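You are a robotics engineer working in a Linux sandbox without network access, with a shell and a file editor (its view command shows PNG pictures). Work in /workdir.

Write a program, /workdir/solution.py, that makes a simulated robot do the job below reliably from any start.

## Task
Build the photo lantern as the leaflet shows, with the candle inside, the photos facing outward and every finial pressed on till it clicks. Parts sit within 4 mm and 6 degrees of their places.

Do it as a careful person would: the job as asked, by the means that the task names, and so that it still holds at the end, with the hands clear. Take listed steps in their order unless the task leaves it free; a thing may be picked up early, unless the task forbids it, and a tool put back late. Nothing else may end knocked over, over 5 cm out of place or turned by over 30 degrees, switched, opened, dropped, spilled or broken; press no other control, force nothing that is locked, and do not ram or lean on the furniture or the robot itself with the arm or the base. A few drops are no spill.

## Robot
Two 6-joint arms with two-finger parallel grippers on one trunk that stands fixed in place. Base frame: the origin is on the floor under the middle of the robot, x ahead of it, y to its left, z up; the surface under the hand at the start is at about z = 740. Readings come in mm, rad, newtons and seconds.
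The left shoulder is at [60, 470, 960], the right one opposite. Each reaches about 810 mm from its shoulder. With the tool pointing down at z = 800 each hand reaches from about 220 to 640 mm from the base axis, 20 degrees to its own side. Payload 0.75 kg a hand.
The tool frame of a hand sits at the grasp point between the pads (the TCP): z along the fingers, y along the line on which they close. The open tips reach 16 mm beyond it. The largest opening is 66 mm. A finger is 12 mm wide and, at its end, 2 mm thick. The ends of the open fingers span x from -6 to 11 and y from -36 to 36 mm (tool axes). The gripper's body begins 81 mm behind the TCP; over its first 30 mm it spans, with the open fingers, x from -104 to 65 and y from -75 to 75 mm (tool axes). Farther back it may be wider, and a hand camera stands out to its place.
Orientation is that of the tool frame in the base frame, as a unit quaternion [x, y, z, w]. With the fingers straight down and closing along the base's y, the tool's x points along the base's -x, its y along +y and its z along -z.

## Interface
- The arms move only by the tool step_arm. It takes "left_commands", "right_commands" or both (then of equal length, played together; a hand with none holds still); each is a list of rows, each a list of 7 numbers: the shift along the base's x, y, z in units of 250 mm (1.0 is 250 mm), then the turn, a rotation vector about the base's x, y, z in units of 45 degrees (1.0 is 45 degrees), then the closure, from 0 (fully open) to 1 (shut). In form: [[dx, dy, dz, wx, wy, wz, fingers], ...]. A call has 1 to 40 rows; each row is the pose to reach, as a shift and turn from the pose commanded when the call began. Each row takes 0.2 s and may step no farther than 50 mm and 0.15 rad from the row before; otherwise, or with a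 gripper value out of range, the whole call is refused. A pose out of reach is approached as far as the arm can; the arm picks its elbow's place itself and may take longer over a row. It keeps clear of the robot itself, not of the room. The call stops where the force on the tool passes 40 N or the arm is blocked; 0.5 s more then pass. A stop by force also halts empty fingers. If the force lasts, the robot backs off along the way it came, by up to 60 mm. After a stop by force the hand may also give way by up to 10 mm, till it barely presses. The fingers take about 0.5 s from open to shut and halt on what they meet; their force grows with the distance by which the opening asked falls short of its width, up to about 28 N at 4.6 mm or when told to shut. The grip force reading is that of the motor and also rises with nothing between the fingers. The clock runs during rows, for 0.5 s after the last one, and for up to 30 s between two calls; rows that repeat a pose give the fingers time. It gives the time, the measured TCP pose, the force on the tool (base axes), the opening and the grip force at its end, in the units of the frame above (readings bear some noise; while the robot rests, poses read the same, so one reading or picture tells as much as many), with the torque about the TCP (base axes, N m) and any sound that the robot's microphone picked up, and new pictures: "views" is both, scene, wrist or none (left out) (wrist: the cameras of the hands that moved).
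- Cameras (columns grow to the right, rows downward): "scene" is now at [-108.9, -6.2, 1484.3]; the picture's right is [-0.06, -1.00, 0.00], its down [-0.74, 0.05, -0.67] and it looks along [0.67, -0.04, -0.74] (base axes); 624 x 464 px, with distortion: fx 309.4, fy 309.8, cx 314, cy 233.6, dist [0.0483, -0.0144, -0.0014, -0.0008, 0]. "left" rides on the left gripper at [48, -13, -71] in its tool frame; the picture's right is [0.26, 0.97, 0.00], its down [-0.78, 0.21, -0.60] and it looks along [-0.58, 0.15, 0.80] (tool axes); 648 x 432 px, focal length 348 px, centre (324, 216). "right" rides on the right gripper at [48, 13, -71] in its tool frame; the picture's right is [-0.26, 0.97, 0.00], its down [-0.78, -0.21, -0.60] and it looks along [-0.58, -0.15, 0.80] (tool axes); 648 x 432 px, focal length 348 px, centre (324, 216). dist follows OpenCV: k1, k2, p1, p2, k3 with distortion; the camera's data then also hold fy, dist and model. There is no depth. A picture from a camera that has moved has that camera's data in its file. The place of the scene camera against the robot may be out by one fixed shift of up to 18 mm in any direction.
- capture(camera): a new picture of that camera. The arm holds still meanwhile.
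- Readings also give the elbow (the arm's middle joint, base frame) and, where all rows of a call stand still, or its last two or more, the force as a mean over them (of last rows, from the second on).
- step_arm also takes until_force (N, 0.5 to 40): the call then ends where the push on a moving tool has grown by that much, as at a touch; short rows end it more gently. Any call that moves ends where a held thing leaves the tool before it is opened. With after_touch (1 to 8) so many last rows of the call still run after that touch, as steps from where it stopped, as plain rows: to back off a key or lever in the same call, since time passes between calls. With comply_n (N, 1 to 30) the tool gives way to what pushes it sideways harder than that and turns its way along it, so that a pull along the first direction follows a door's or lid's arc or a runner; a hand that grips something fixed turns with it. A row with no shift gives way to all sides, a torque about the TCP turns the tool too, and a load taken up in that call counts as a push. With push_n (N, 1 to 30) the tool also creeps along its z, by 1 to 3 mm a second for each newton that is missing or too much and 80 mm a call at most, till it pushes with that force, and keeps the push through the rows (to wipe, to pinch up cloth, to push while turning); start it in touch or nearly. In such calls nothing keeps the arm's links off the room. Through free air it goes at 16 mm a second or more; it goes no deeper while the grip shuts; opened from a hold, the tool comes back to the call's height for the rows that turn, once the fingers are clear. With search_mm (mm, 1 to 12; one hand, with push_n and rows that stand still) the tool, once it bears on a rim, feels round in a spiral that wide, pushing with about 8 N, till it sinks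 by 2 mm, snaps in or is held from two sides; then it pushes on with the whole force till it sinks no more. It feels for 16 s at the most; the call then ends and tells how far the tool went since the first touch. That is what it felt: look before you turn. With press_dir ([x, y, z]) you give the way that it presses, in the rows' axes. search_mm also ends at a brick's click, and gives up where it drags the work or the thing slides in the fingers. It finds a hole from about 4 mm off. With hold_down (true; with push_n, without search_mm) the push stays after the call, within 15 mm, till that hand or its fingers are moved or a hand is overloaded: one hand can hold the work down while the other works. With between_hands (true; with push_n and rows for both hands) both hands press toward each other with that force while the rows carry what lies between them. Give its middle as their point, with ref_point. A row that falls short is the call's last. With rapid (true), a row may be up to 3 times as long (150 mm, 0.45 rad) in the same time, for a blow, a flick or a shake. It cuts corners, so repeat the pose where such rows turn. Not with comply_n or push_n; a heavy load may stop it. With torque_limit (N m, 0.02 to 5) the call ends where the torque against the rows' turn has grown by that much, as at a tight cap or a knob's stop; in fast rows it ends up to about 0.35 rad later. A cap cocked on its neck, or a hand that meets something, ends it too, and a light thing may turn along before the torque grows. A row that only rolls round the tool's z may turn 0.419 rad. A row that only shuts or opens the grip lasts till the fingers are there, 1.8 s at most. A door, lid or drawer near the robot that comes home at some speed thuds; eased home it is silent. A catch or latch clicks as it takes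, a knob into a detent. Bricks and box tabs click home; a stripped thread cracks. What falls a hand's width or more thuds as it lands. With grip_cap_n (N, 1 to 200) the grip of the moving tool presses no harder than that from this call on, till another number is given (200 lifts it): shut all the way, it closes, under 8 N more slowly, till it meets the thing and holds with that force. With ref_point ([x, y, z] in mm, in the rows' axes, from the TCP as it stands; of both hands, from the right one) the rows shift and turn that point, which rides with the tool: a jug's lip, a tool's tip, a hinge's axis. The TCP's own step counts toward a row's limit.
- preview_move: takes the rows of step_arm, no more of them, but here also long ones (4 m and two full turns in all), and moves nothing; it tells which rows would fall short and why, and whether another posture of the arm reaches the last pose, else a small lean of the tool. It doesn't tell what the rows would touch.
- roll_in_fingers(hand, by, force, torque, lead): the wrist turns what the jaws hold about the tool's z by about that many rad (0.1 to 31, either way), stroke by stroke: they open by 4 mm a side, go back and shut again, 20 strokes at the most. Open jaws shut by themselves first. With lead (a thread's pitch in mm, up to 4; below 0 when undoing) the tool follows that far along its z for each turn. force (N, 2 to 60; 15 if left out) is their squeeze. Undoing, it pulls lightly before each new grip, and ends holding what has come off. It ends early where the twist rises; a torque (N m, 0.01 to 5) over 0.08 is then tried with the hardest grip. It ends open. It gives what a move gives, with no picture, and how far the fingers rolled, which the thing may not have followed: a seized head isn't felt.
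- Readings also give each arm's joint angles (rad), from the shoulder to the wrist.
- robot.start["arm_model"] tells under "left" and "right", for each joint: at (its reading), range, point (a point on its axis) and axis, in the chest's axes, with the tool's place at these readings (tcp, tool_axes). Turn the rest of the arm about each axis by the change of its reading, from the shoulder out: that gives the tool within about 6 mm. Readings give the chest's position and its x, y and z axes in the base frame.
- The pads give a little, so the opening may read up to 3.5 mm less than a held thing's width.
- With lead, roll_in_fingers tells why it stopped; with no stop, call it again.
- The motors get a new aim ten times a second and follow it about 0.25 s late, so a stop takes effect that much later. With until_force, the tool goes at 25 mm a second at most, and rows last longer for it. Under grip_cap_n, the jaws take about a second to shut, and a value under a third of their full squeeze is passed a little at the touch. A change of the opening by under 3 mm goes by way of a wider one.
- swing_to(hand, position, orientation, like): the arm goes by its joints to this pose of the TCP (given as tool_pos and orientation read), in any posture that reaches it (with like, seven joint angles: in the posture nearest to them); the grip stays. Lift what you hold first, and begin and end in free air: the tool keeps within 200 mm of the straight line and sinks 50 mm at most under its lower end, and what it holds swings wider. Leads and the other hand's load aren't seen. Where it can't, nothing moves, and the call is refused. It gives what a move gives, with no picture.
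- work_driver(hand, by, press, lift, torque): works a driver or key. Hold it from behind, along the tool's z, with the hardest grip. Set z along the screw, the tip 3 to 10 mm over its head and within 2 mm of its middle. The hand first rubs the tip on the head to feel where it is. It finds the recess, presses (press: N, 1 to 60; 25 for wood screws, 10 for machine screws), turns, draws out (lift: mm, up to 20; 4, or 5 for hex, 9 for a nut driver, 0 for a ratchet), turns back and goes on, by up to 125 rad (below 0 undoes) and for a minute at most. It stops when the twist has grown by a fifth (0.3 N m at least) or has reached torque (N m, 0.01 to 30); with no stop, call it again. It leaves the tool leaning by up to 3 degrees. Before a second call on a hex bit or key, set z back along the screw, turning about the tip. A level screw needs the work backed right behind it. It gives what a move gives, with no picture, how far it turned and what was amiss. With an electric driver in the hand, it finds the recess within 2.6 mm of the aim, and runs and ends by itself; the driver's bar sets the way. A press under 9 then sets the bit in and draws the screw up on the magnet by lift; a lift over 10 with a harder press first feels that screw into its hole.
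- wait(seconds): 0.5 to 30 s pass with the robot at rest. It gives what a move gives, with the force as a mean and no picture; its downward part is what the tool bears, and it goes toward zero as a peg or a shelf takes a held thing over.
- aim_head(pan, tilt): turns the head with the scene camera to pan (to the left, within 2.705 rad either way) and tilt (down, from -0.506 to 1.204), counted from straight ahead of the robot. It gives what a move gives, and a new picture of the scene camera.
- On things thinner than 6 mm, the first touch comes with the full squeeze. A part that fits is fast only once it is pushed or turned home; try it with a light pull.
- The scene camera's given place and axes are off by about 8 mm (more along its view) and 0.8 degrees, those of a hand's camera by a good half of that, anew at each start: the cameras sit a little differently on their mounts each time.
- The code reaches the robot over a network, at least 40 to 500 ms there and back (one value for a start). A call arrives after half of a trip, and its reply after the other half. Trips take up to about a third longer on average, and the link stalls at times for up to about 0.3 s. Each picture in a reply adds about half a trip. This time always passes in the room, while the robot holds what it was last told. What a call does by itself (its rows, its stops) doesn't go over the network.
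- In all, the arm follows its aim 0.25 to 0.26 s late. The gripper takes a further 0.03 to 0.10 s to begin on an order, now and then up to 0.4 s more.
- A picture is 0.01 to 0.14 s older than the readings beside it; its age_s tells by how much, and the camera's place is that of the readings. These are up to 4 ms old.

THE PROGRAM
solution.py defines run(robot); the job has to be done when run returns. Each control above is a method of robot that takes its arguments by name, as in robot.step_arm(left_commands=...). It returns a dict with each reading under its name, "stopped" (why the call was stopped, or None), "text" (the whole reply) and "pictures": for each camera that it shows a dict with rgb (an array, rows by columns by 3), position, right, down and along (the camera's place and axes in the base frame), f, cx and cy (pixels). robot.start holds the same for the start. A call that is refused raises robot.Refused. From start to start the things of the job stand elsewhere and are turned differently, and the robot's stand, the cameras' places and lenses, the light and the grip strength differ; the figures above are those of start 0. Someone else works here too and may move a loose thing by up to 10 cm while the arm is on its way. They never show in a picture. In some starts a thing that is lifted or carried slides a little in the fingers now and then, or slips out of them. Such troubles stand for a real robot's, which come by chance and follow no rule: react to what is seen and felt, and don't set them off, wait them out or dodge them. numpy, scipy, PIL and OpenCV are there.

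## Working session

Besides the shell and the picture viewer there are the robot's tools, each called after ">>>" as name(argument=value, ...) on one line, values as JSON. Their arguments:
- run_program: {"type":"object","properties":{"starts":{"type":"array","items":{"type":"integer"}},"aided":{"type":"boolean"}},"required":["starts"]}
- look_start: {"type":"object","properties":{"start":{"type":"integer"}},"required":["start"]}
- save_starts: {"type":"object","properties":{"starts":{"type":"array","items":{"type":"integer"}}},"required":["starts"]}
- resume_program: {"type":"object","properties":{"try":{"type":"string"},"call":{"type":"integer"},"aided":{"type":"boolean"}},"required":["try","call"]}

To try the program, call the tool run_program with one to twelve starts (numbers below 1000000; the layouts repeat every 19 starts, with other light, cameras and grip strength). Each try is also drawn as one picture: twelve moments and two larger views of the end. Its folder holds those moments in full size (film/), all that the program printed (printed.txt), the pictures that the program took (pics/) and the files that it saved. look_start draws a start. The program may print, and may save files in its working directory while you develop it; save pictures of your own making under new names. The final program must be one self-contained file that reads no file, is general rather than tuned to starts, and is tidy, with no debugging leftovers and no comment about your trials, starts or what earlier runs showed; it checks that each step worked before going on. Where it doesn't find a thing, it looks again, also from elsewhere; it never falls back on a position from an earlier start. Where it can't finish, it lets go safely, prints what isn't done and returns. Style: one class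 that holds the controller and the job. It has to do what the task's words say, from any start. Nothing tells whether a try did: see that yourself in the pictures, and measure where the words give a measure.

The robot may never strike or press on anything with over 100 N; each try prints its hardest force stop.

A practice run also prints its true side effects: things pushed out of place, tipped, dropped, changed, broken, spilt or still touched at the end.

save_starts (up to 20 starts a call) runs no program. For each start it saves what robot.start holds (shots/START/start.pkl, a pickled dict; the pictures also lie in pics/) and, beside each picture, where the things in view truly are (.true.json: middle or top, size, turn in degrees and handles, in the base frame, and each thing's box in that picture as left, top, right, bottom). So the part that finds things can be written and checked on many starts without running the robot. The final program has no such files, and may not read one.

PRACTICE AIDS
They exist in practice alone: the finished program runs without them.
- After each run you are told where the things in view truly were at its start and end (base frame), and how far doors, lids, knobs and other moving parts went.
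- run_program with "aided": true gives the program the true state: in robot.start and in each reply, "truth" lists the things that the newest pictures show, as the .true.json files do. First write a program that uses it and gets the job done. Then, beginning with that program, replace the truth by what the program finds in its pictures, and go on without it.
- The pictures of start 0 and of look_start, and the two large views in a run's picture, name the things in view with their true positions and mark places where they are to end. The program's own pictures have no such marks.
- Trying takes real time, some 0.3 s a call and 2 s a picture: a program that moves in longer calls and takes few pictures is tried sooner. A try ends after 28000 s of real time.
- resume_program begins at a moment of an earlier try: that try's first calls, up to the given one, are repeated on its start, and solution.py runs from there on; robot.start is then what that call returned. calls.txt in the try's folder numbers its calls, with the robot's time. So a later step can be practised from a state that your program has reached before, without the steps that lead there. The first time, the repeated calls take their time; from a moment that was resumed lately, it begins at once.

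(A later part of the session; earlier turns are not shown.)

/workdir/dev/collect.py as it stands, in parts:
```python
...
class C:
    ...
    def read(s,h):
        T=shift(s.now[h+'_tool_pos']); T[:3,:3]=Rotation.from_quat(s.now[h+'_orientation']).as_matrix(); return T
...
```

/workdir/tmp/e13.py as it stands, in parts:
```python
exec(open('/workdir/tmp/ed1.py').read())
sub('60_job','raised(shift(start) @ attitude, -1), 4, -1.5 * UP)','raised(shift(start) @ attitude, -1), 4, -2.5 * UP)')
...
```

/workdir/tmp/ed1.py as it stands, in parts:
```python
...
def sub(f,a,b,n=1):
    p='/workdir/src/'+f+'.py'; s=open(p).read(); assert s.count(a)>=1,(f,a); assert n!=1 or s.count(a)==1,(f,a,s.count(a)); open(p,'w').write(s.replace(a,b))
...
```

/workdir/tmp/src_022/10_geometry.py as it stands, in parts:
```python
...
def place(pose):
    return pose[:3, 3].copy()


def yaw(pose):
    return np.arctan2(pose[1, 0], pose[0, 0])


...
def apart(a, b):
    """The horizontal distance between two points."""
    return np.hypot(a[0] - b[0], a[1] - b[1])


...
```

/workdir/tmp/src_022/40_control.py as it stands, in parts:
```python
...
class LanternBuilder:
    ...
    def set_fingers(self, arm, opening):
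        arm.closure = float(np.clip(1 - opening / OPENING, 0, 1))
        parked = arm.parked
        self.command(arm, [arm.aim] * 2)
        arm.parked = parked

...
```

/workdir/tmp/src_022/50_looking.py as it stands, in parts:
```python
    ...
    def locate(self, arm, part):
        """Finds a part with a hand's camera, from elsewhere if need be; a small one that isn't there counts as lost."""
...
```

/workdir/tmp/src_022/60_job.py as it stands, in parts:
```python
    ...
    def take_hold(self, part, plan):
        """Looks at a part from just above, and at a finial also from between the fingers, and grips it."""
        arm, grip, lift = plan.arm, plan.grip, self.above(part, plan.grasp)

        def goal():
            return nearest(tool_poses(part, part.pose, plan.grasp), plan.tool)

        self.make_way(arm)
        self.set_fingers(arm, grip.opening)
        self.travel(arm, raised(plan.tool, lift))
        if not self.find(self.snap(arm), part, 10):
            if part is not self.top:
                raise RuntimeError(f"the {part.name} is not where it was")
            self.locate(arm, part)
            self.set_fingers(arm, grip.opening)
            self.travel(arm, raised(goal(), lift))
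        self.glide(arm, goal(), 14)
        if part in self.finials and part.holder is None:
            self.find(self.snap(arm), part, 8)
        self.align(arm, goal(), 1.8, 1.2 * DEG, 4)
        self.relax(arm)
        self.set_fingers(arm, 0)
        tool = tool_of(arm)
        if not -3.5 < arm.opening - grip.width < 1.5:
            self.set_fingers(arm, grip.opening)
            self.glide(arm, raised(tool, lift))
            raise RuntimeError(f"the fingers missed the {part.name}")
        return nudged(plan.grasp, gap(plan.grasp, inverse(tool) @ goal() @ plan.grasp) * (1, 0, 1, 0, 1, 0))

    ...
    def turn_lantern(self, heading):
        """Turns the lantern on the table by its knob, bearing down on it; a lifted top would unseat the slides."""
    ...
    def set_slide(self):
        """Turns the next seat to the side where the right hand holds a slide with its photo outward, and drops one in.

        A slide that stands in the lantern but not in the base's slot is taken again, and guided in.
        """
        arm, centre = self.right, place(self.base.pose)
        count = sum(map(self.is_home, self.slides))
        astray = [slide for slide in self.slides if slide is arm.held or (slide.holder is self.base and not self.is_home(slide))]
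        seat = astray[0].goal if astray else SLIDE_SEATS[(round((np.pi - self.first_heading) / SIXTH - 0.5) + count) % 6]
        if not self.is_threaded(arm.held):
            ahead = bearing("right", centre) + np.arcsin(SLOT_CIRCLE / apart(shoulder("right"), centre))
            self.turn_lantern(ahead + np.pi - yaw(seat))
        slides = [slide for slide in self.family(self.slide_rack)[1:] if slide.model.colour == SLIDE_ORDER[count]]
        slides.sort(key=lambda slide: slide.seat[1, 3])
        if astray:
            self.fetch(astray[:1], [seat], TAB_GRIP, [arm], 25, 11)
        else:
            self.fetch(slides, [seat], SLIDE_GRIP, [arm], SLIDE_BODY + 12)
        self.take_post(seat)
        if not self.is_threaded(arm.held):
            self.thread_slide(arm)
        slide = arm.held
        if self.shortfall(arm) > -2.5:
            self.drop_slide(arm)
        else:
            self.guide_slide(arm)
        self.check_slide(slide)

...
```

```bash
cd /workdir && cat src/50_looking*
```

```text
    # ------------------------------------------------------------ keeping track of the parts

    def family(self, part):
        return [part] + [other for other in self.parts if other.holder is part]

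    def is_home(self, part):
        return part.holder is self.base and part.seat is part.goal

    def expected(self, part):
        """Where a part should be: in its seat or on the table, and there upright unless it has fallen."""
        if part.holder:
            return self.expected(part.holder) @ part.seat
        if is_fallen(part.pose):
            return on_its_side(carry(part.pose, FINIAL_LENGTH / 2 * UP), np.arctan2(part.pose[1, 2], part.pose[0, 2]))
        return levelled(part.pose, TABLE)

    def settle(self, part, pose, seen_by=None):
        """Notes where a part is; what sits in it goes along, and so does the lantern under its seated top."""
        if part is self.top and self.is_home(part):
            self.settle(self.base, pose @ inverse(TOP_SEAT))
        part.pose, part.seen_by = pose, seen_by
        for other in self.family(part)[1:]:
            other.pose = pose @ other.seat

    def note_seat(self, part, pose, home):
        """Notes that a part sits at its goal in the lantern, or else how it stands there."""
        part.seat = part.goal if home else inverse(self.base.pose) @ pose
        part.pose = self.base.pose @ part.seat

    def visible(self, part):
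        """A part's model without what is sunk into its holder."""
        if part in self.slides and part.holder is self.base:
            return shape(part.model.colour, part.model.solids[1])
        return sunk(part.model, RACK_HEIGHT - RACK_FLOOR) if part.holder and part.seat[2, 3] < 10 else part.model

    def group(self, part):
        """The models by which a part is known, with their poses in its frame."""
        if part in (self.pillar_rack, self.slide_rack):
            return [(part.model, np.eye(4))] * 3 + [(self.visible(other), other.seat) for other in self.family(part)[1:]]
        return alone(self.visible(part))

    def blind(self, view, part, pose=None):
        """The pixels in which other things may stand before a part, if it is at a pose with all that is joined to it."""
        plate, eye = part.model.rims is not None, place(view.pose)
        floor = part.pose[2, 3] + (part.model.rims[0, 0, 2] + 1 if plate else 3)
        reach = apart(eye, place(part.pose)) + (PLATE_RADIUS if plate else 0)
        joined = [] if pose is None else self.family(part.holder or part)
        others = [solids_of(other.model, pose @ inverse(part.pose) @ other.pose if other in joined else other.pose)
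                  for other in self.parts
                  if other.pose is not None and other is not part and other is not part.holder and (plate or other.holder is not part)]
        return cover(view, [np.maximum(corners, (-np.inf, -np.inf, floor)) for solids in others for corners in solids
                            if corners[:, 2].max() > floor and apart(eye, corners.mean(0)) < reach])

    def capture(self, camera):
        reply = self.robot.capture(camera=camera)
        self.listen(reply)
        return reply["pictures"][camera]

    def snap(self, arm):
        """A view from a hand's camera."""
        picture = self.capture(arm.name)
        self.note_picture(arm, picture)
        tool = tool_of(arm)
        view = make_view(picture, tool @ true_mount(arm.name, arm.errors))
        view.hidden = cover(view, [carry(tool, finger(arm.opening, side)) for side in (1, -1)], 2 if arm.calibrated else 15)
        view.hand = arm.name
        return view

    def find(self, view, part, span):
        """Looks for a part within a span of where it should be, notes its pose and tells whether it was there."""
        guess, hidden, model = self.expected(part), self.blind(view, part), self.visible(part)
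        if model.rims is not None:
            doubt = spread([span / 3, span / 3, 1.2], [0.25, 0.25, min(span / 4, 9)])
            start = find_plate(view, model, guess, doubt, hidden).pose
            found = fit(view, model, guess, doubt, self.blind(view, part, start), start, (3, 2, 1.5))
            there = is_sure(found)
        else:
            group, rack = self.group(part), part in (self.pillar_rack, self.slide_rack)
            guess = levelled(guess, TABLE) if is_fallen(guess) else guess
            for step, reach in [(6.0, span), (2.0, 6)] if span >= 12 else [(2.0, span)]:
                turns = np.arange(-3, 4) * step / 3 * DEG if rack else (0.0,)
                guess = best_match(view, group, poses_around(guess, reach, step, turns), hidden, step + 1)[0]
            if rack:
                hidden = cover(view, [corners for other, seat in group[3:] for corners in solids_of(other, guess @ seat)], 4) | hidden
            leans = (2.0, 0.3, 1.0) if part in self.slides else (0.6, 0.6, 0.01) if part in self.pillars else (0.1, 0.1, 2.0 if rack else 0.01)
            found = fit(view, model, guess, spread([3, 3, 1], leans, guess), hidden)
            if part in self.finials and part.holder is None and (found.share < 0.65 or is_fallen(part.pose)):
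                fallen = find_fallen(view, carry(part.pose, FINIAL_LENGTH / 2 * UP), span, hidden)
                found = fallen if fallen.share > max(0.7, found.share + 0.1) else found
            there = found.share > (0.65 if part in self.pillars else 0.5) and found.count >= 12
        if there:
            self.settle(part, found.pose, view.hand)
        return there

    def see_held(self, arm, *views):
        """Measures how a part lies between the pads, where it can slide and swivel; only two views tell how it tips."""
        part, grip, tool = arm.held, arm.held.grip, tool_of(arm)
        guess, pads = tool @ part.grasp, tool @ shift(PAD_MIDDLE, 0, grip.reach)
        rocks = np.linspace(-1.5, 1.5, 5) * grip.rock if len(views) > 1 else [0]
        doubt = spread([2, 0.5, 2], [grip.rock if len(views) > 1 else 0.6, grip.swivel, 0.6], guess, place(guess) - place(pads))
        found = fit_all(views, part.model, guess, doubt)
        if found.share < 0.8:
            turns = [turn(guess[:3, :3] @ (rock * DEG, swivel * DEG, 0)) @ pads
                     for rock in rocks for swivel in np.linspace(-7.5, 7.5, 21) * grip.swivel]
            spots = carry(pads, [(x, 0, z) for x in np.arange(-8, 9, 2.0) for z in np.arange(-6, 19, 2.0)])
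            slips = poses_at(spots, turns) @ inverse(pads) @ guess
            start = slips[sum(match(view, alone(part.model), slips, None, 3) for view in views).argmax()]
            slipped = fit_all(views, part.model, start, doubt)
            found = slipped if slipped.share > found.share + 0.1 else found
        if found.share > 0.5:
            part.pose, part.grasp = found.pose, inverse(tool) @ found.pose
        return found.share > 0.5

    def see_foot(self, arm, view):
        """Measures where the held pillar's foot is; it mirrors what lies round it, so only its edge tells."""
        pillar, tool = arm.held, tool_of(arm)
        if np.isnan(sample(view.light, project(view, place(pillar.pose) + 7 * tool[:3, 0]))):
            return True
        pivot = shift(carry(pillar.pose, PILLAR_SHOULDER * UP))
        starts = [pivot @ turn(tool[:3, 1] * angle) @ inverse(pivot) @ pillar.pose for angle in np.arange(-5, 5.1, 0.2) * DEG]
        start = max(starts, key=lambda pose: contrast(view, PILLAR, pose, 2))
        found = fit(view, PILLAR, start, spread([0.5, 0.5, 2], [0.6, 2, 0.6], tool), reaches=(3, 2, 1.5, 1.5))
        pillar.pose, pillar.grasp = found.pose, inverse(tool) @ found.pose
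        return found.share > 0.6 and found.agree[found.points[:, 2] < 2].mean() > 0.7

    def note_found(self, part, found, least):
        """Takes the best candidate that a part can be, if its place isn't known or is far from there.

        Only the base, which may have been left behind on its way, can be farther off than someone would move a thing.
        """
        racks = [rack for rack in (self.pillar_rack, self.slide_rack) if rack is not part and rack.pose is not None]
        poses = [pose for pose, score in found if score > least and all(apart(place(pose), place(rack.pose)) > 45 for rack in racks)
                 and (part.pose is None or apart(place(pose), place(part.pose)) < (300 if part is self.base else 140))]
        if poses and part.grasp is None:
            if part.pose is None:
                self.settle(part, poses[0])
            elif apart(place(part.pose), place(poses[0])) > 25:
                self.settle(part, nearest(turned_alike(part, poses[0]), part.pose))

    def spot_small_parts(self, view):
        loose = [part for part in (self.candle, *self.finials) if part.holder is None and part.grasp is None]
        if self.candle in loose:
            self.note_found(self.candle, candidates(view, self.mat, alone(CANDLE), (0.0,), 1, 40, cover(view, self.solids(loose), 0)), 0.25)
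        flame = [] if self.candle.pose is None else [carry(self.candle.pose, lathe([(12, 40), (12, CANDLE_LENGTH + 4)]))]
        hidden = cover(view, self.solids([part for part in loose if part is not self.candle]) + flame, 0)
        self.note_finials([pose for pose, score in candidates(view, self.mat, alone(FINIAL), (0.0,), 7, 25, hidden)
                           if score > 0.3 and all(apart(place(pose), spot) > 15 for spot in self.empty_spots)])

    def survey(self):
        """Finds with the head's camera where the things stand that aren't known or have been moved."""
        for arm in self.arms:
            self.park(arm)
        if self.mat is None:
            self.robot.aim_head(pan=0.0, tilt=0.85)
        picture = self.capture("scene")
        view = make_view(picture, shift(self.scene_shift) @ given_pose(picture))
        self.mat = mat_outline(view)
        self.note_found(self.leaflet, candidates(view, self.mat, alone(LEAFLET), np.arange(-25, 26, 5) * DEG, 1, 60), 0.15)
        for rack in (self.pillar_rack, self.slide_rack):
            if len(self.family(rack)) > 1:
                self.note_found(rack, candidates(view, self.mat, self.group(rack), np.arange(-135, -44, 6) * DEG, 3, 150), 0.11)
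        turns = np.arange(0, 60, 10) * DEG
        if self.top.holder:
            self.note_found(self.base, candidates(view, self.mat, [(brim(TOP), TOP_SEAT)], turns, 1, 150), 0.3)
        else:
            plates = [entry for entry in candidates(view, self.mat, alone(brim(BASE)), turns, 2, 150) if entry[1] > 0.25]
            plates.sort(key=lambda entry: -(is_thick(view, entry[0]) if self.top.pose is None or self.top.grasp is not None
                                            else apart(place(entry[0]), place(self.top.pose))))
            self.note_found(self.base, plates[:1] if len(plates) > 1 or self.top.grasp is not None else [], 0.25)
            self.note_found(self.top, [best_match(view, alone(brim(TOP)), poses_around(pose, 30, 3), None, 1.2) for pose, _ in plates[1:]], 0.25)
        self.spot_small_parts(view)
        for slide in self.slides:
            if slide.model is ANY_SLIDE and slide.pose is not None:
                spots = project(view, carry(slide.pose, filled((-20, 20), (0, 0), (102, 122), 4)))
                slide.model = SLIDES[max(SLIDES, key=lambda colour: sample(likeness(view, colour), spots, 0).mean())]

    def search(self, part):
        """Looks for a small part that the head can't see, with the hands' cameras from all over the table."""
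        for x, y in product((600, 400), (330, -330, 110, -110, 550, -550)):
            arm, point = self.left if y > 0 else self.right, np.array([x, y, TABLE])
            poses = self.viewpoints(arm, self.leaflet, (330, 380), (0, 10, 20), (0, 25, -25), point=point)
            if poses and part.pose is None:
                self.make_way(arm)
                self.travel(arm, poses[0])
                self.spot_small_parts(self.snap(arm))
        if part.pose is None:
            raise RuntimeError(f"the {part.name} is nowhere to be seen")

    def note_finials(self, poses):
        """Gives each finial seen anew to one whose place isn't known, or else to the nearest one that wasn't seen."""
        spare = [part for part in self.finials if part.holder is None and part.grasp is None]
        new = []
        for pose in poses:
            same = [part for part in self.finials if part.pose is not None and apart(place(part.pose), place(pose)) < 22]
            spare = [part for part in spare if part not in same[:1]]
            new += [] if same else [pose]
        for pose in new[:len(spare)]:
            part = min(spare, key=lambda part: 120 if part.pose is None else apart(place(part.pose), place(pose)))
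            spare.remove(part)
            self.settle(part, pose)

    def locate(self, arm, part):
        """Finds a part with a hand's camera, from elsewhere if need be; a small one that isn't there counts as lost."""
        self.make_way(arm)
        small = part in (self.candle, *self.finials)
        near = 170 if small else 215 if part.model.rims is not None else 250
        poses = self.viewpoints(arm, part, near + np.array([0, 40, 80, 130]), (5, -8, 15, 25, 35), (0, 25, -25, 50, -50))
        if not arm.held:
            self.set_fingers(arm, OPENING)
        for _ in range(2):
            if not poses:
                break
            self.travel(arm, poses[0])
            view = self.snap(arm)
            if self.find(view, part, 36) or self.find(view, part, 110):
                return
            poses = [pose for pose in poses if np.linalg.norm(gap(pose, poses[0])[3:]) > 20 * DEG]
        if small:
            self.empty_spots.append(place(part.pose))
            part.pose = None
        raise RuntimeError(f"the {part.name} is not where it was")

    def inspect(self, arm, part):
        """Sees how a part stands at its goal, from where the hand is or from elsewhere; returns by how much it is too high."""
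        model, plate = self.visible(part), self.top if part in (*self.slides, *self.finials) else self.base
        for look in range(3):
            if look:
                poses = self.viewpoints(arm, part, (150, 190, 230), (20, 10, 30, 40), (25 * (-1) ** look, 0), margin=16)
                self.travel(arm, poses[0] if poses else raised(tool_of(arm), 30))
            view = self.snap(arm)
            self.find(view, plate, 6)
            guess, hidden = self.base.pose @ part.goal, self.blind(view, part)
            for sway, leans in ((0.5, [0.0]), (4.0, [0.0, 4 * DEG, 8 * DEG]))[:1 + (look > 0)]:
                spots = poses_around(guess, 2 * sway, 2, lifts=np.arange(-2, 18, 1.5))[:, :3, 3]
                attitudes = [turn(level(k * SIXTH) * angle) @ guess for angle in leans for k in range(6 if angle else 1)]
                start = best_match(view, alone(model), poses_at(spots, attitudes), hidden, 3)[0]
                found = fit(view, model, guess, spread([sway, sway, 6], 1.4 * sway), hidden, start)
                if found.share > 0.65 and found.count >= 15:
                    miss = gap(guess, found.pose)
                    self.note_seat(part, found.pose, np.hypot(*miss[:2]) < 3 and miss[2] < 2.8 and np.hypot(*miss[3:5]) < 4 * DEG)
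                    return miss[2]
        part.holder, part.pose = None, levelled(part.pose, TABLE)
        raise RuntimeError(f"the {part.name} is not seen in its place")

    def learn_arm(self, arm, plate, count):
        """Looks at a plate from several postures, to learn how the arm and its camera truly stand."""
        poses = self.viewpoints(arm, plate, (215, 255), (5, -10, 18, 30), (0, 35, -35, 60, -60), (0, 70, -70), 30)
        if len(poses) < 2 * count:
            return
        self.make_way(arm)
        self.set_fingers(arm, OPENING)
        options, taken = [joints_for(arm, pose) for pose in poses], [s.joints for s in self.sightings if s.hand == arm.name]
        for _ in range(count):
            novelty = [min([np.linalg.norm((joints - other) * (1, 1, 0.5, 1.5, 1.5, 0.7)) for other in taken] + [2])
                       - 0.5 * rank / len(options) - 0.4 * abs(joints[3]) for rank, joints in enumerate(options)]
            self.travel(arm, tool_of(arm, options.pop(int(np.argmax(novelty)))))
            taken.append(arm.joints)
            self.sight(arm, plate)
        arm.calibrated = sum(s.hand == arm.name for s in self.sightings) >= 4

    def sight(self, arm, plate):
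        """Adds a plate's pose in one picture to what is known about an arm's errors."""
        view, own = self.snap(arm), sum(s.hand == arm.name for s in self.sightings)
        guess = self.expected(plate)
        doubt = spread([28, 28, 20], [6, 6, 9]) if own == 0 or not plate.seen_by else spread([14, 14, 10], [3, 3, 4])
        found = find_plate(view, plate.model, guess, doubt, self.blind(view, plate))
        if found.share < 0.55 or found.count < 150:
            return
        if own > 2 and apart(place(found.pose), place(guess)) > 12:
            plate.spot += 1
        self.sightings.append(SimpleNamespace(hand=arm.name, joints=arm.joints, plate=inverse(view.pose) @ found.pose,
                                              doubt=found.doubt, spot=(plate.name, plate.spot), height=TABLE))
        errors = calibrate(self.sightings, {other.name: other.errors for other in self.arms})[0]
        for other in self.arms:
            other.errors = errors[other.name]
        self.settle(plate, levelled(tool_of(arm) @ true_mount(arm.name, arm.errors) @ self.sightings[-1].plate, TABLE), arm.name)
```

```bash
cd /workdir && cat src/40_control*
```

```text
# ---------------------------------------------------------------- the job

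def new_part(name, model, holder=None, seat=None):
    """A part stands free at its pose, or has a seat in a holder, or is held with a grasp (its pose in the tool)."""
    return SimpleNamespace(name=name, model=model, pose=None, holder=holder, seat=seat, grasp=None, grip=None,
                           goal=None, end=None, seen_by=None, spot=0, origin=None, clicked=False)


def new_grip(width, opening, height, reach, tilts, spin=0.0, drop=0.0, back=0.0, short=0.0, rock=0.6, swivel=2.0):
    """A way to hold a part: the pads lie at a height on it, reach beyond the TCP, and the tool leans by one of tilts.

    For each degree beyond the first tilt they lie lower by drop, so that the hand's camera still sees the part's foot,
    and nearer to the arm by back. The fingers bring the part to its goal, or to short above it.
    It can tip between the pads by about rock degrees, and turn about their axis by about swivel.
    """
    return SimpleNamespace(width=width, opening=opening, height=height, reach=reach, tilts=tilts, spin=spin, drop=drop, back=back,
                           short=short, rock=rock, swivel=swivel)


GENTLY = np.zeros(3)
PILLAR_GRIP = new_grip(12, 27, 80, 4, (10, 6, 14, 18, 22, 26, 30), drop=1.5)
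CANDLE_GRIP = new_grip(41, 57, CANDLE_BODY - 9, 9, (5, 0, 10, 15, 22, 30, 38, 45, 52))
KNOB_GRIP = new_grip(38, 56, TOP_HEIGHT + 11, 9, (0, 5, 10, 15))
SLIDE_GRIP = new_grip(8, 22, SLIDE_LENGTH - 6, 3, (18, 14, 22, 26, 30, 34, 38, 41, 44, 47, 50, 53), np.pi, drop=0.1, short=12, rock=2.0)
TAB_GRIP = new_grip(8, 22, SLIDE_LENGTH - 4, 10, SLIDE_GRIP.tilts, np.pi, back=0.4)
FINIAL_GRIP = new_grip(18, 30, 10, 11, (20, 10, 0, 28, 35, 42, 46, 50, 52), drop=-0.05, back=0.05, swivel=0.3)


def grasp_of(grip, tilt):
    """The pose of a held part in the tool frame."""
    pads = grip.height * UP - (grip.drop * UP + grip.back * level(grip.spin)) * max(0, tilt - grip.tilts[0])
    return inverse(pointing(pads, grip.spin, tilt * DEG) @ shift(-PAD_MIDDLE, 0, -grip.reach))


SPOTS = np.stack(np.meshgrid(*[np.arange(-8, 8.1, 0.2)] * 2), -1)


def odds(*doubt):
    """How likely a hole is to lie at each of the spots round where it is expected."""
    distance = ((SPOTS / doubt) ** 2).sum(2)
    return np.exp(-distance / 2) + 0.02 * np.exp(-distance / 12.5)


def turned_alike(part, pose):
    """The poses in which a part looks as it does in this one."""
    return [pose @ turn_z(2 * np.pi * k / part.model.symmetry) for k in range(part.model.symmetry)]


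def tool_poses(part, pose, grasp):
    return [alike @ inverse(grasp) for alike in turned_alike(part, pose)]


def nearest(poses, pose):
    return min(poses, key=lambda other: np.linalg.norm(gap(pose, other)[3:]))


class LanternBuilder:
    """Drives the two arms, keeps track of the parts and builds the lantern."""

    def __init__(self, robot):
        self.robot, self.snapped = robot, 0
        self.left, self.right = self.arms = [
            SimpleNamespace(name=hand, errors=np.zeros(15), skew=np.zeros(3), skews=[], way=np.zeros(6), closure=0.0,
                            held=None, parked=False, calibrated=False) for hand in SIDE]
        self.note(robot.start)
        for arm in self.arms:
            self.note_picture(arm, robot.start["pictures"][arm.name])
            arm.aim = arm.joints + sag(arm.joints)[0]
        self.base, self.top, self.candle = new_part("base", BASE), new_part("top", TOP), new_part("candle", CANDLE)
        self.leaflet = new_part("leaflet", LEAFLET)
        self.pillar_rack, self.slide_rack = new_part("pillar rack", PILLAR_RACK), new_part("slide rack", SLIDE_RACK)
        self.pillars = [new_part(f"pillar {k + 1}", PILLAR, self.pillar_rack, seat) for k, seat in enumerate(PILLAR_PLACES)]
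        self.slides = [new_part(f"slide {k + 1}", ANY_SLIDE, self.slide_rack, seat) for k, seat in enumerate(SLIDE_PLACES)]
        self.finials = [new_part(f"finial {k + 1}", FINIAL) for k in range(6)]
        self.parts = [self.base, self.top, self.candle, self.leaflet, self.pillar_rack, self.slide_rack,
                      *self.pillars, *self.slides, *self.finials]
        self.sightings, self.empty_spots = [], []
        self.scene_shift = np.zeros(3)
        self.mat = self.work_spot = self.first_heading = None
        self.oriented = False

    # ------------------------------------------------------------ moving

    def note(self, reply):
        """Takes in the arms' readings."""
        for arm in self.arms:
            arm.reading = shift(reply[arm.name + "_tool_pos"])
            arm.reading[:3, :3] = Rotation.from_quat(reply[arm.name + "_orientation"]).as_matrix()
            arm.joints = backward(arm.name, shift(arm.skew) @ arm.reading)
            arm.opening = reply[arm.name + "_opening"]
            if arm.held:
                arm.held.pose = tool_of(arm) @ arm.held.grasp
        self.listen(reply)

    def listen(self, reply):
        """Counts the finials that are fast: one snaps as it clicks on, and pops as it comes loose."""
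        heard = str(reply.get("heard"))
        clicks = heard.count("snap") + heard.count("click")
        self.snapped += clicks - heard.count("pop")
        for arm in self.arms:
            if arm.held and clicks:
                arm.held.clicked = True

    def note_picture(self, arm, picture):
        """Takes in a hand camera's place, which is finer than the tool's reading and shows how far that is off."""
        tool = given_pose(picture) @ inverse(MOUNTS[arm.name])
        arm.skews.append(place(tool) - place(arm.reading))
        arm.skew, arm.joints = np.median(arm.skews, 0), backward(arm.name, tool)

    def command(self, arm, aims):
        """Orders the joints to one aim after another; returns why the arm stopped short, if it did."""
        arm.parked = False
        first = gap(forward(arm.name, arm.aim), forward(arm.name, aims[0]))
        count = int(max(np.linalg.norm(first[:3]) / 40, np.linalg.norm(first[3:]) / 0.12))
        aims = [arm.aim + (aims[0] - arm.aim) * (k + 1) / (count + 1) for k in range(count)] + list(aims)
        for batch in np.array_split(aims, range(len(aims) % 28 or 28, len(aims), 28)):
            steps = [gap(forward(arm.name, arm.aim), forward(arm.name, aim)) for aim in batch]
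            rows = [[*map(float, step / np.repeat([250, 45 * DEG], 3)), arm.closure] for step in steps]
            self.reply = self.robot.step_arm(**{arm.name + "_commands": rows})
            self.note(self.reply)
            arm.aim = batch[-1].copy()
            trouble = self.reply["stopped"] or next((key for key in self.reply if "out of reach" in key), None)
            if trouble:
                arm.aim, arm.way = arm.joints + sag(arm.joints)[0], np.zeros(6)
            if arm.held and arm.opening < arm.held.grip.width - 4.5:
                self.lose(arm)
            if trouble:
                return trouble
        return None

    def lose(self, arm):
        """Opens the fingers that a part has slipped from; it is taken to be where it came from, at its goal or on the table."""
        part, (holder, pose) = arm.held, arm.held.origin
        arm.held = part.grasp = part.seen_by = None
        if part.goal is not None and apart(place(part.pose), place(self.base.pose @ part.goal)) < 15:
            part.holder, part.seat = self.base, part.goal.copy()
        elif apart(place(part.pose), place(pose)) < 25:
            part.holder, part.pose = holder, pose
        part.pose = self.expected(part)
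        self.set_fingers(arm, part.grip.opening)
        raise RuntimeError(f"the {part.name} slipped out of the fingers")

    def drive(self, arm, path, force=None):
        """Follows joint angles, leading each joint by its sag. With a force, the fingertips push so hard on the way.

        Without one, the way is through free air, and the arm learns from its miss.
        """
        aims, start, last = [], arm.joints, arm.joints
        for joints in path:
            arm.way = np.clip(arm.way + (joints - last) / 1e-3, -1, 1)
            weight, friction = sag(joints)
            aims.append(joints + weight + arm.way * friction + (0 if force is None else strain(arm.name, joints, 12 * UP, force)))
            last = joints
        trouble = self.command(arm, aims)
        if force is None:
            if trouble:
                raise RuntimeError(f"the {arm.name} arm was stopped on its way ({trouble})")
            arm.aim -= 0.6 * (np.abs(last - start) > 0.015) * np.clip(last - arm.joints, -0.02, 0.02)

    def glide(self, arm, goal, pace=25.0, force=None):
        """Moves the tool in a straight line, by about pace a row."""
        self.drive(arm, paced(arm, straight(arm, tool_of(arm), goal, pace)), force)

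    def travel(self, arm, goal):
        """Moves the tool to a pose by the lowest way that is clear of everything."""
        start, points = tool_of(arm), self.body(arm, loaded=True)
        wide, tight = self.ground(16), self.ground(2)
        ways = []
        for height in np.arange(min(start[2, 3], goal[2, 3]), max(start[2, 3], goal[2, 3], 1110), 20.0):
            up = straight(arm, start, raised(start, max(height - start[2, 3], 0)))
            down = straight(arm, raised(goal, max(height - goal[2, 3], 0)), goal)
            across = [up[-1] + (down[0] - up[-1]) * share for share in np.linspace(0, 1, 30)]
            room = min([headroom(wide, carry(tool_of(arm, joints), points)) - 12 for joints in across]
                       + [headroom(tight, carry(tool_of(arm, joints), points)) + 5 for joints in up[1:] + down[:-1]])
            ways.append((room, up + down))
            if room > 0:
                break
        self.drive(arm, paced(arm, max(ways, key=lambda way: way[0])[1]))

    def park(self, arm):
        """Takes an arm out of the other's way and out of the head's view."""
        if not arm.parked:
            self.travel(arm, pointing(shoulder(arm.name) + (240, 0, 120), 0, 0))
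            arm.parked = True

    def nearest_arm(self, pose):
        return min(self.arms, key=lambda arm: apart(shoulder(arm.name), place(pose)))

    def make_way(self, arm):
        self.park(self.right if arm is self.left else self.left)

    def align(self, arm, goal, within=0.8, angle=0.4 * DEG, tries=3):
        """Brings the tool closely to a pose: every joint steps back, upward, and comes in again from the same side."""
        for _ in range(tries):
            miss = gap(tool_of(arm), goal)
            if np.linalg.norm(miss[:3]) < within and np.linalg.norm(miss[3:]) < angle:
                return
            end = joints_for(arm, goal)
            back = joints_for(arm, raised(goal, 7)) - end
            back = np.where(back > 0, 1, -1) * np.maximum(np.abs(back), 0.016)
            back[[0, 3, 5]] = -0.012, 0.02, 0.02
            self.drive(arm, [end + back * share for share in (1, 1, 0.7, 0.45, 0.25, 0.1, 0.03, 0, 0)], GENTLY)
            arm.aim -= 0.6 * np.clip(end - arm.joints, -0.02, 0.02)

    def land(self, arm, point, goal, swing=0.012):
        """With the wrist still, brings a point of the tool to a goal from above and from one side; returns where it is."""
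        joints = arm.joints.copy()
        for _ in range(3):
            moves = np.linalg.inv(slopes(arm.name, joints + arm.errors[:6], point)[:, :3])
            joints[:3] += moves @ (goal - carry(tool_of(arm, joints), point))
        down = moves @ -UP
        weight, friction = (share[:3] for share in sag(joints))
        side = 1.0 if swing else np.clip((joints[0] - arm.joints[0]) / 1e-3, -1, 1)
        way = np.r_[side, np.sign(down[1:])]
        rows = [(7, 1, -1)] * 4 + [(6, 0.6, 1), (4.8, 0.33, 1), (3.6, 0.16, 1), (2.4, 0.06, 1), (1.3, 0, 1), (0.5, 0, 1)] + [(0, 0, 1)] * 2
        aims = [np.r_[joints[:3] + weight - down * height - (swing * back, 0, 0) + way * friction * (sign if swing else 1, sign, sign),
                      arm.aim[3:]] for height, back, sign in rows]
        aims[0][0] = aims[1][0] = arm.aim[0]
        if not self.command(arm, aims):
            arm.way[:3] = way
            arm.aim[:3] -= 0.35 * np.clip(joints - arm.joints, -0.008, 0.008)[:3] * (swing > 0, 1, 1)
        return carry(tool_of(arm), point)

    def descend(self, arm, point, depth):
        """Goes on straight down after a landing, with the waist at rest; returns where the point got to."""
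        down = np.r_[np.linalg.solve(slopes(arm.name, arm.joints + arm.errors[:6], point)[:, :3], -UP), 0, 0, 0]
        start = arm.aim - np.eye(6)[0] * arm.way * sag(arm.joints)[1]
        arm.way[0] = 0
        self.command(arm, [start + down * sunk_by for sunk_by in np.r_[np.arange(1.0, depth, 1.3), depth, depth]])
        return carry(tool_of(arm), point)

    def stir(self, arm, pose, radius):
        """Moves the tool in small circles about a pose while it presses lightly, to free what sticks."""
        circle = [shift(radius * level(angle)) @ pose for angle in np.arange(0, 4 * np.pi, SIXTH / 2)]
        self.drive(arm, [joints_for(arm, step) for step in (*circle, pose, pose)], -radius * UP)

    def feel_for(self, arm, point, mouth, chance, catch, depth, sure, taps, swing=0.012):
        """Taps by a depth where a hole most likely is, till a point of the tool sinks in by sure.

        A tap finds the hole from as far as catch, along mouth's x and y; one that fails lowers the chance there.
        """
        for _ in range(taps):
            gain = cv2.GaussianBlur(chance, (0, 0), catch[0] / 0.3, sigmaY=catch[1] / 0.3)
            spot = SPOTS.reshape(-1, 2)[gain.argmax()]
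            for least in (0.7, 0.7, 0.6, 0.45, 0.3, 0.0):
                landing = carry(inverse(mouth), self.land(arm, point, carry(mouth, (*spot, 2.5)), swing))
                if gain.flat[np.linalg.norm(SPOTS - landing[:2], axis=2).argmin()] >= least * gain.max():
                    break
            sunk_by = -carry(inverse(mouth), self.descend(arm, point, landing[2] + depth))[2]
            if 0.2 * depth < sunk_by < sure:
                sunk_by = -carry(inverse(mouth), self.descend(arm, point, depth))[2]
            if 0.4 * depth < sunk_by < sure:
                self.stir(arm, shift(carry(mouth, (0, 0, -sure - 3)) - carry(tool_of(arm), point)) @ tool_of(arm), 1.5)
                sunk_by = -carry(inverse(mouth) @ tool_of(arm), point)[2]
            if sunk_by >= sure:
                return True
            chance *= 1 - 0.8 * np.exp(-(((SPOTS - landing[:2]) / catch) ** 2).sum(2) ** 2)
        return False

    def relax(self, arm, force=GENTLY):
        """Lets the joints stand without pressing on anything, or with no more than a force."""
        arm.way = np.zeros(6)
        self.command(arm, [arm.joints + sag(arm.joints)[0] + strain(arm.name, arm.joints, 12 * UP, force)] * 2)

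    def set_fingers(self, arm, opening):
        arm.closure = float(np.clip(1 - opening / OPENING, 0, 1))
        parked = arm.parked
        self.command(arm, [arm.aim] * 2)
        arm.parked = parked

    # ------------------------------------------------------------ choosing poses

    def solids(self, skip=()):
        return [corners for part in self.parts if part.pose is not None and part.grasp is None and part not in skip
                for corners in solids_of(part.model, part.pose)]

    def ground(self, margin, skip=(), extra=()):
        return height_map(self.solids(skip) + list(extra), margin)

    def body(self, arm, opening=None, loaded=False):
        """Points on a hand, and on what it holds, in its tool frame."""
        points = hand_points(arm.name, max(arm.opening, OPENING * (1 - arm.closure)) if opening is None else opening)
        return np.concatenate([points, carry(arm.held.grasp, bulk(arm.held.model))]) if loaded and arm.held else points

    def judge(self, arm, opening, skip=(), extra=(), margins=(3, 10), lift=25.0, care=0.0):
        """A function that tells how awkward a tool pose is: infinite if out of reach or if the hand hits something.

        Care counts against a stretched arm, whose moves are less exact.
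        """
        points = self.body(arm, opening)
        tight, wide = (self.ground(margin, skip, extra) for margin in margins)

        def effort(pose):
            q = joints_for(arm, pose)
            if not reachable(arm, q) or joints_for(arm, raised(pose, lift))[2] < 0.38:
                return np.inf
            world = carry(pose, points)
            if headroom(tight, world) < 0.5:
                return np.inf
            return (abs(q[3]) + 0.35 * abs(q[5]) + 2 * max(0, 0.95 - q[2]) + 2 * max(0, 0.7 - q[4])
                    + 20 * max(0, 0.62 - q[2]) + 40 * max(0, q[1] - 1.17) + care * max(0, 1.2 - q[2]) + 0.8 * (headroom(wide, world) < 0.5))
        return effort

    def viewpoints(self, arm, part, distances, tilts, swings, rolls=(0,), margin=24, point=None, extra=()):
        """The clear poses from which a hand's camera has a part between the fingers, the easiest first."""
        effort = self.judge(arm, OPENING, (), extra, (margin, margin + 10), 0)
        others = self.ground(6, self.family(part))
        if point is None:
            point = carry(part.pose, (0, 0, part.model.solids[0][:, 2].max() * (1.0 if part.model.rims is not None else 0.5)))
            point[2] += 25 * (part in (self.pillar_rack, self.slide_rack))
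        sight, poses = np.array([0, -0.253, 0.967]), []
        for distance, tilt, swing, roll in product(distances, tilts, swings, rolls):
            attitude = pointing((0, 0, 0), bearing(arm.name, point) + swing * DEG, tilt * DEG, roll * DEG)
            camera = attitude @ true_mount(arm.name, arm.errors)
            pose = shift(point - carry(camera, sight * distance)) @ attitude
            cost = effort(pose) + (distance - distances[0]) / 60 + abs(tilt - tilts[0]) / 25
            if cost < np.inf and effort(raised(pose, -15)) < np.inf:
                ray = carry(pose @ true_mount(arm.name, arm.errors), np.outer(np.arange(0, distance, 5), sight))
                poses.append((cost + 4 * (headroom(others, ray) < 0), pose))
        return [pose for _, pose in sorted(poses, key=lambda entry: entry[0])]

    def easiest(self, effort, part, pose, grasp):
        """The least effort with which a part can be held at a pose, however turned, and the tool's pose for it.

        The hand's camera should not look along the row of pillars, in which it can't tell one from the next.
        """
        in_row = part.holder is self.pillar_rack and apart(place(pose), place(part.pose)) < 5
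        return min(((effort(tool) + 3 * (in_row and abs(np.sin(yaw(tool) - yaw(part.holder.pose))) < 0.35), tool)
                    for tool in tool_poses(part, pose, grasp)), key=lambda entry: entry[0])

    def plan(self, arms, part, grip, goal=None, extra=(), lift=25.0):
        """The arm, the grasp and the tool pose with which a part is best taken, and brought to a goal; or None.

        The extra solids stand at the goal or, without one, at the part.
        """
        plans = []
        for arm in arms:
            effort = self.judge(arm, grip.opening, [part], extra if goal is None else ())
            at_goal = self.judge(arm, grip.opening, [part], extra, (1, 8), lift - grip.short, 4.0)
            for tilt in grip.tilts:
                grasp = grasp_of(grip, tilt)
                cost, tool = self.easiest(effort, part, self.expected(part), grasp)
                more, end = (0.0, None) if cost == np.inf or goal is None else self.easiest(at_goal, part, raised(goal, grip.short), grasp)
                cost += more + abs(tilt - grip.tilts[0]) / 12 + 0.5 * ((part.holder or part).seen_by != arm.name)
                plans.append(SimpleNamespace(cost=cost, arm=arm, grasp=grasp, tool=tool, end=end, grip=grip))
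        best = min(plans, key=lambda plan: plan.cost)
        return best if best.cost < np.inf else None
```

```bash
cd /workdir && cat tmp/t89.py; cat tmp/sh.py; grep -n "STEP\|Trouble" runs/022_start105/trace.txt | head -60
```

```text
exec(open('/workdir/tmp/rp.py').read())
allr=[]
for R in runs('018')+runs('019'):
    out=[]
    for i,r in enumerate(R.rec):
        if 'turn_lantern' in r['stack'] and 'relax' in r['stack'] and 'take_hold' not in r['stack']:
            k=i
            while 'set_fingers' not in R.rec[k]['stack']: k-=1
            z=[R.rec[j]['o']['left_tool_pos'][2] for j in (k,i-1,i,i+1)]
            d=np.array(z[1:])-z[0]; out.append('%.0f/%.0f/%.0f'%tuple(d)); allr.append(d)
    print(R.name[-2:],' '.join(out))
print(np.mean(allr,0),np.std(allr,0))
import sys,re
# sh.py RUN_startNN first_call last_call [regex to drop]
run,a,b=sys.argv[1],int(sys.argv[2]),int(sys.argv[3]); drop=sys.argv[4] if len(sys.argv)>4 else 'fit pale|align|set_fingers|plan |take_hold|find . base 6 -> True'
for l in open(f'/workdir/runs/{run}/trace.txt'):
    m=re.match(r'\[(\d+)/',l)
    if m and a<=int(m[1])<=b and not re.search(drop,l):
        l=re.sub(r'(land|descend) (left|right) \[[^]]*\] (\[[^]]*\] [\d.]+|[\d.]+)',r'\1',l); l=re.sub(r' F \[.*','',l); l=re.sub(r'(\d\.\d)\d{3,}',r'\1',l); l=re.sub(r' +',' ',l)
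        print(l.rstrip()[:170])
1:[0/0] STEP get_bearings clock None real 0
81:[53/18] STEP bring_base clock 170.7 real 121
137:[90/28] STEP set_pillar clock 280.4 real 187
263:[152/41] STEP set_pillar clock 417.5 real 284
313:[181/46] STEP set_pillar clock 488.0 real 333
362:[207/51] STEP set_pillar clock 550.9 real 378
412:[235/56] STEP set_pillar clock 612.0 real 421
460:[261/61] STEP set_pillar clock 667.6 real 457
503:[283/66] STEP set_candle clock 711.9 real 488
554:[309/71] STEP set_top clock 767.1 real 528
598:[334/75] STEP set_slide clock 822.7 real 566
653:[366/81] STEP set_slide clock 898.6 real 625
730:[412/89] STEP set_slide clock 1009.5 real 712
766:[434/92] STEP set_slide clock 1053.1 real 747
789:[449/94] STEP recover clock 1089.8 real 778
822:[463/100] STEP set_slide clock 1116.3 real 795
887:[502/106] STEP set_slide clock 1200.2 real 866
952:[542/112] STEP set_slide clock 1291.0 real 938
1047:[598/123] STEP set_slide clock 1416.4 real 1036
1122:[645/131] STEP set_slide clock 1529.6 real 1143
1160:[668/134] STEP set_slide clock 1576.7 real 1188
1244:[719/142] STEP set_slide clock 1693.8 real 1299
1315:[763/150] STEP turn_back clock 1795.1 real 1391
1337:[775/152] STEP set_finial clock 1824.1 real 1422
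1409:[805/159] STEP set_finial clock 1881.5 real 1462
1501:[837/168] STEP set_finial clock 1954.2 real 1521
1555:[863/174] STEP set_finial clock 2005.0 real 1553
1607:[887/180] STEP set_finial clock 2058.6 real 1590
1661:[913/186] STEP set_finial clock 2116.3 real 1629
1712:[939/192] STEP park clock 2174.5 real 1666
1713:[939/192] STEP park clock 2174.5 real 1666
```

```bash
cd /workdir && python3 tmp/sh.py 022_start105 434 502; sed -i "s/runs('018')+runs('019')/runs('021')+runs('022')/" tmp/t89.py; python3 tmp/t89.py
```

```text
[434/92] fit orange share 0.97 n 67 [-0.2 -1.7 1.1 -0.4 0. 0.9] at [283.4 23.8 756.9]
[434/92] note_seat slide 1 [283.4 23.8 756.9] . -> [ 1.7 0.5 1.1 0.2 -0.4 0.9]
[434/92] STEP set_slide clock 1053.1 real 747
[434/92] set_slide
[434/92] turn_lantern 4.2
[435/92] travel right [ 300. -470. 1080.] -> [-0.2 -1.4 -0.6 0.2 0.1 -0.2]
[437/92] travel left [350.3 -4.5 930.5] -> [ 0. -1. 0.3 0.1 -0. 0.1]
[438/93] find . top 10 -> True
[439/93] glide left [349.9 -4.5 889.4] 14 -> [ 1.2 -0.7 1.8 -0.2 -0.4 -0. ]
[445/93] press 2.5 [ 0.8 -1. -4.9 -0. -0.6 -0.7]
[445/93] glide left [346.1 -6.5 890.6] 16 [-0. -0. -2.5] -> [ 0.8 -1. -4.9 -0. -0.6 -0.7]
[448/93] glide left [344.3 -5.8 943.1] 14 -> [ 0.4 1.5 -1.3 0.4 -0.2 -0. ]
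[449/94] find . top 12 -> True
[449/94] TROUBLE RuntimeError("the next part can't be brought to its place") ['set_slide', 'fetch']
[449/94] STEP recover clock 1089.8 real 778
[449/94] recover
[452/94] travel left [ 300. 470. 1080.] -> [-0. 0.8 0.8 0.4 0.2 -0. ]
[453/95] survey -> [('base', 'pale', [347.0, -2.0]), ('top', 'pale', [347.0, -3.0]), ('candle', 'white', [347.0, -2.0]), ('leaflet', 'white', [670.0, -61.0]), ('pillar ra
[453/95] locate left top
[455/95] travel left [316.8 30.2 999.1] -> [ 1.5 -0.1 -0.1 0.2 -0. -0.2]
[456/96] find . top 36 -> True
[457/97] find . top 6 -> True
[457/97] fit orange share 0.72 n 49 [ 0.2 -0.2 4.5 0.5 0.8 0.6] at [338.6 67.6 760.5]
[457/97] note_seat slide 1 [338.6 67.6 760.5] . -> [-0.2 0.2 4.5 -0.6 -0.8 0.6]
[457/97] inspect left slide 1 -> False [ 0.2 -0.2 4.5 0.5 0.8 0.6] 4.5
[457/97] locate left top
[459/97] travel left [317.7 30.1 999.2] -> [-1.2 -0.2 0.3 0. -0. -0. ]
[460/98] find . top 36 -> True
[461/99] find . top 6 -> True
[461/99] fit blue share 0.00 n 0 [ 0. 0. -2. 0. 0. 0.] at [404. 40.8 753.8]
[462/99] travel left [342.7 101.1 937.8] -> [-0.8 0.5 1. 0.2 -0.5 -0.4]
[463/100] find . top 6 -> True
[463/100] fit blue share 0.81 n 44 [ 0.1 -0.1 7. 0.6 0.1 1. ] at [404.7 40.8 762.7]
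[463/100] note_seat slide 2 [404.7 40.8 762.7] . -> [-0.1 -0. 7. -0.3 -0.5 1. ]
[463/100] inspect left slide 2 -> False [ 0.1 -0.1 7. 0.6 0.1 1. ] 7.0
[463/100] STEP set_slide clock 1116.3 real 795
[463/100] set_slide
[463/100] turn_lantern 5.3
[465/100] travel left [347.4 -4.8 930.5] -> [ 0.5 0.4 -1.1 0. 0. 0.2]
[466/101] find . top 10 -> True
[467/101] glide left [346.2 -4.9 889.4] 14 -> [ 1.2 0.9 0.7 -0.1 -0. 0. ]
[470/101] press 2.5 [ 0.9 1.7 0.5 0.2 -0.1 1.7]
[470/101] glide left [348.8 -6.8 888.3] 16 [-0. -0. -2.5] -> [ 0.9 1.7 0.5 0.2 -0.1 1.7]
[473/101] glide left [347.5 -8.9 932.8] 14 -> [ 0.1 0.1 3.8 0. -0. 0. ]
[474/102] find . top 12 -> True
[474/102] locate right top
[475/102] travel left [ 300. 470. 1080.] -> [ 0.7 -0.3 -0.7 -0. 0.1 0.3]
[477/102] travel right [313.9 -40.9 992.3] -> [ 0.5 2.6 1.1 0.2 -0.2 0.1]
[478/103] find . top 36 -> True
[478/103] pick slide 1 . 11
[480/103] travel right [286.5 29.9 934.6] -> [ 0.6 -0.3 -1.5 -0.1 0.1 0.2]
[481/104] fit orange share 0.87 n 81 [-4.9 1.9 0.8 1.1 1.8 -0.7] at [280. 31.5 762.1]
[481/104] find . slide 1 10 -> True
[482/104] glide right [286. 29.3 895.2] 14 -> [ 1.2 -1.8 -1.4 -0.1 0.4 -0.4]
[486/104] glide right [286. 29.6 905.3] 10 [0. 0. 0.] -> [ 1. -0.3 1.9 0.1 -0.2 0. ]
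[486/104] take_post [-61.5 -35.5 16.8]
[488/104] travel left [182.7 182.3 956.5] -> [ 0.3 -0.1 -1.6 0.2 -0.4 -0.3]
[488/104] guide_slide right
[489/104] glide right [284.3 29.1 900.9] 8 [0. 0. 0.] -> [ 0.4 -0.6 0.2 -0.1 -0.4 0.1]
[490/105] fit orange share 0.81 n 75 [ 0.9 1.9 0.6 0.8 -0.3 0.6] at [284.2 32.2 769. ]
[490/105] lower_slide right -> [-2. -1.7 13.1 -0.5 0.8 0.5] short -4.8
[491/105] land -> [2.7 0.1 4.6] miss [2.7 0.1 2.1]
[492/105] land -> [-0.3 -0.3 1.5] miss [-0.3 -0.3 -1. ]
[493/105] descend -> [ 1.3 -0.4 -0.2] q3 1.34
[494/105] land -> [1.3 1.7 2.8] miss [1.1 1.5 0.3]
[495/105] land -> [1. 0.6 2.5] miss [ 0.8 0.4 -0. ]
[496/105] land -> [-0.3 1.1 2. ] miss [-0.5 0.9 -0.5]
[497/105] descend -> [-1. 1. -3.3] q3 1.35
[497/105] feel_for right [ 38.4 0.2 126. ] [284.6 29.6 762.5] . . 4 2 3 0 -> True
[498/105] glide right [283.8 28.7 888. ] 3 [0. 0. 0.] -> [-0.3 -0.9 -1.1 -0.2 0. -0. ]
[498/105] push_home right [284.6 29.6 757.7] 0 -> False -0.3 0
[498/105] let_go right
[501/105] glide right [283.9 30.2 929.2] 14 -> [ 1.5 -0.5 2.1 0.1 -0.3 -0.2]
[501/105] check_slide slide 1
[502/106] fit orange share 0.96 n 69 [-2.2 -0.2 1.4 0.1 1. 0.1] at [282.5 29.4 757.3]
[502/106] note_seat slide 1 [282.5 29.4 757.3] . -> [ 1.3 -1.8 1.4 -0.9 -0.4 0.1]
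[502/106] STEP set_slide clock 1200.2 real 866
[502/106] set_slide
[502/106] turn_lantern 6.3
85 -0/-0/-0 1/1/1 2/1/1 -1/-1/-1 1/1/1 -0/-0/-0 1/0/-2
86 0/0/-0 1/1/1 -0/-0/-0 2/2/2 -1/-1/-0 1/1/-1
87 1/1/0 1/1/0 0/0/0 -0/-0/0 -0/-0/-0 -2/-2/-4 -1/-1/-2
91 -0/-0/-0 -0/-0/-0 1/1/-1 -1/-1/-1 -0/-0/-2 -1/-1/-1 -0/-0/-0 -2/-2/-1 -1/-1/-1 -0/-0/-0 1/1/1
92 0/0/0 0/0/0 0/1/0 -1/-1/-1 1/1/1 -1/-0/-1 1/1/1
93 1/0/0 0/1/1 1/1/-0 0/0/0 1/1/1 -1/-1/-1
94 0/0/0 1/1/1 0/0/-1 1/1/2 0/1/1 1/1/1 0/0/1
95 -0/0/0 0/0/1 3/3/3 -0/-1/-1 2/2/2 -0/1/1 -0/-1/-0
96 -0/-0/-2 1/0/0 0/-0/-0 0/0/0 0/1/0 -1/-1/-1 0/0/0
97 
98 0/0/-0 1/0/1 1/1/1 -1/-1/-1 0/-0/-1 0/-0/-0 0/1/1
99 0/0/0 2/2/2 -0/-0/-3 0/0/0 -0/0/-0 1/1/1
01 1/1/1 1/1/1 2/2/2 -0/-0/-0 1/0/0 1/1/-0
02 -0/-0/0 1/1/1 -1/-1/-2 2/2/2 0/0/0 0/0/-0 -0/0/-3
03 0/0/-0 1/1/1 1/1/0 -0/-0/-0 1/0/-1 0/0/0
04 0/0/-0 1/1/1 -0/-0/-1 1/1/0 -0/-0/-0 1/0/0 -0/-0/-0
05 1/1/1 5/6/7 -1/-0/-1 1/1/-0 1/1/2 -0/-0/-0 0/-0/0 -1/-0/-2 1/2/2 1/1/3
06 0/0/0 1/0/0 1/1/1 1/1/1 -2/-2/-0 0/0/0 1/1/0 -1/0/0 -0/-0/-0
07 1/1/0 0/0/-0 0/-0/0 1/1/1 1/1/-1 2/3/3 -1/-0/-0
08 0/1/1 0/0/0 0/1/1 -0/0/-1 -0/0/-1 0/0/0
09 0/0/0 1/1/1 -0/-0/-0 -0/-1/-0 0/0/0 -0/-0/-1 1/1/1
10 1/1/2 -0/-0/-0 2/2/3 -0/-0/-0 -1/-1/-1 0/-0/-0
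11 0/0/0 1/1/1 1/1/1 0/0/0 2/2/2 1/1/1 0/0/0
97 0/0/-1 1/1/1 -0/-0/-2 1/1/1 0/0/1 -1/-1/-1
[0.32 0.33 0.15] [0.84 0.9  1.21]
```

```bash
cd /workdir && cat > tmp/e23.py <<'EOF'
exec(open('/workdir/tmp/ed1.py').read())
sub('60_job', '''            if part is not self.top:
                raise RuntimeError(f"the {part.name} is not where it was")
            self.locate(arm, part)
            self.set_fingers(arm, grip.opening)
''', '''            spot = place(part.pose)
            if part not in (self.top, self.candle):
                raise RuntimeError(f"the {part.name} is not where it was")
            self.locate(arm, part)
            if apart(spot, place(part.pose)) > 20:
                raise RuntimeError(f"the {part.name} has been moved")
            self.set_fingers(arm, grip.opening)
''')
sub('60_job', '''            self.turn_lantern(ahead + np.pi - yaw(seat))
''', '''            self.turn_lantern(ahead + np.pi - yaw(seat))
            if sum(map(self.is_home, self.slides)) < count:
                return
''')
EOF
cat tmp/ed1.py; python3 tmp/e23.py; diff -r src tmp/src_022
```

```text
import re
def sub(f,a,b,n=1):
    p='/workdir/src/'+f+'.py'; s=open(p).read(); assert s.count(a)>=1,(f,a); assert n!=1 or s.count(a)==1,(f,a,s.count(a)); open(p,'w').write(s.replace(a,b))
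def setdef(f,name,new,indent='    '):
    p='/workdir/src/'+f+'.py'; s=open(p).read()
    m=re.search(r'^%sdef %s\(.*?(?=\n\n+(?:%s)?(?:def |# -|[A-Zc@])|\Z)'%(indent,name,indent),s,re.S|re.M)
    # the body ends where a line of the same or less indent follows
    lines=s[m.start():].split('\n'); k=1
    while k<len(lines) and (not lines[k].strip() or lines[k].startswith(indent+' ')): k+=1
    while not lines[k-1].strip(): k-=1
    old='\n'.join(lines[:k]); open(p,'w').write(s.replace(old,new.strip('\n')) if new.strip() else s.replace(old+'\n\n',''))
diff -r src/60_job.py tmp/src_022/60_job.py
19,20c19
<             spot = place(part.pose)
<             if part not in (self.top, self.candle):
---
>             if part is not self.top:
23,24d21
<             if apart(spot, place(part.pose)) > 20:
<                 raise RuntimeError(f"the {part.name} has been moved")
515,516d511
<             if sum(map(self.is_home, self.slides)) < count:
<                 return
```

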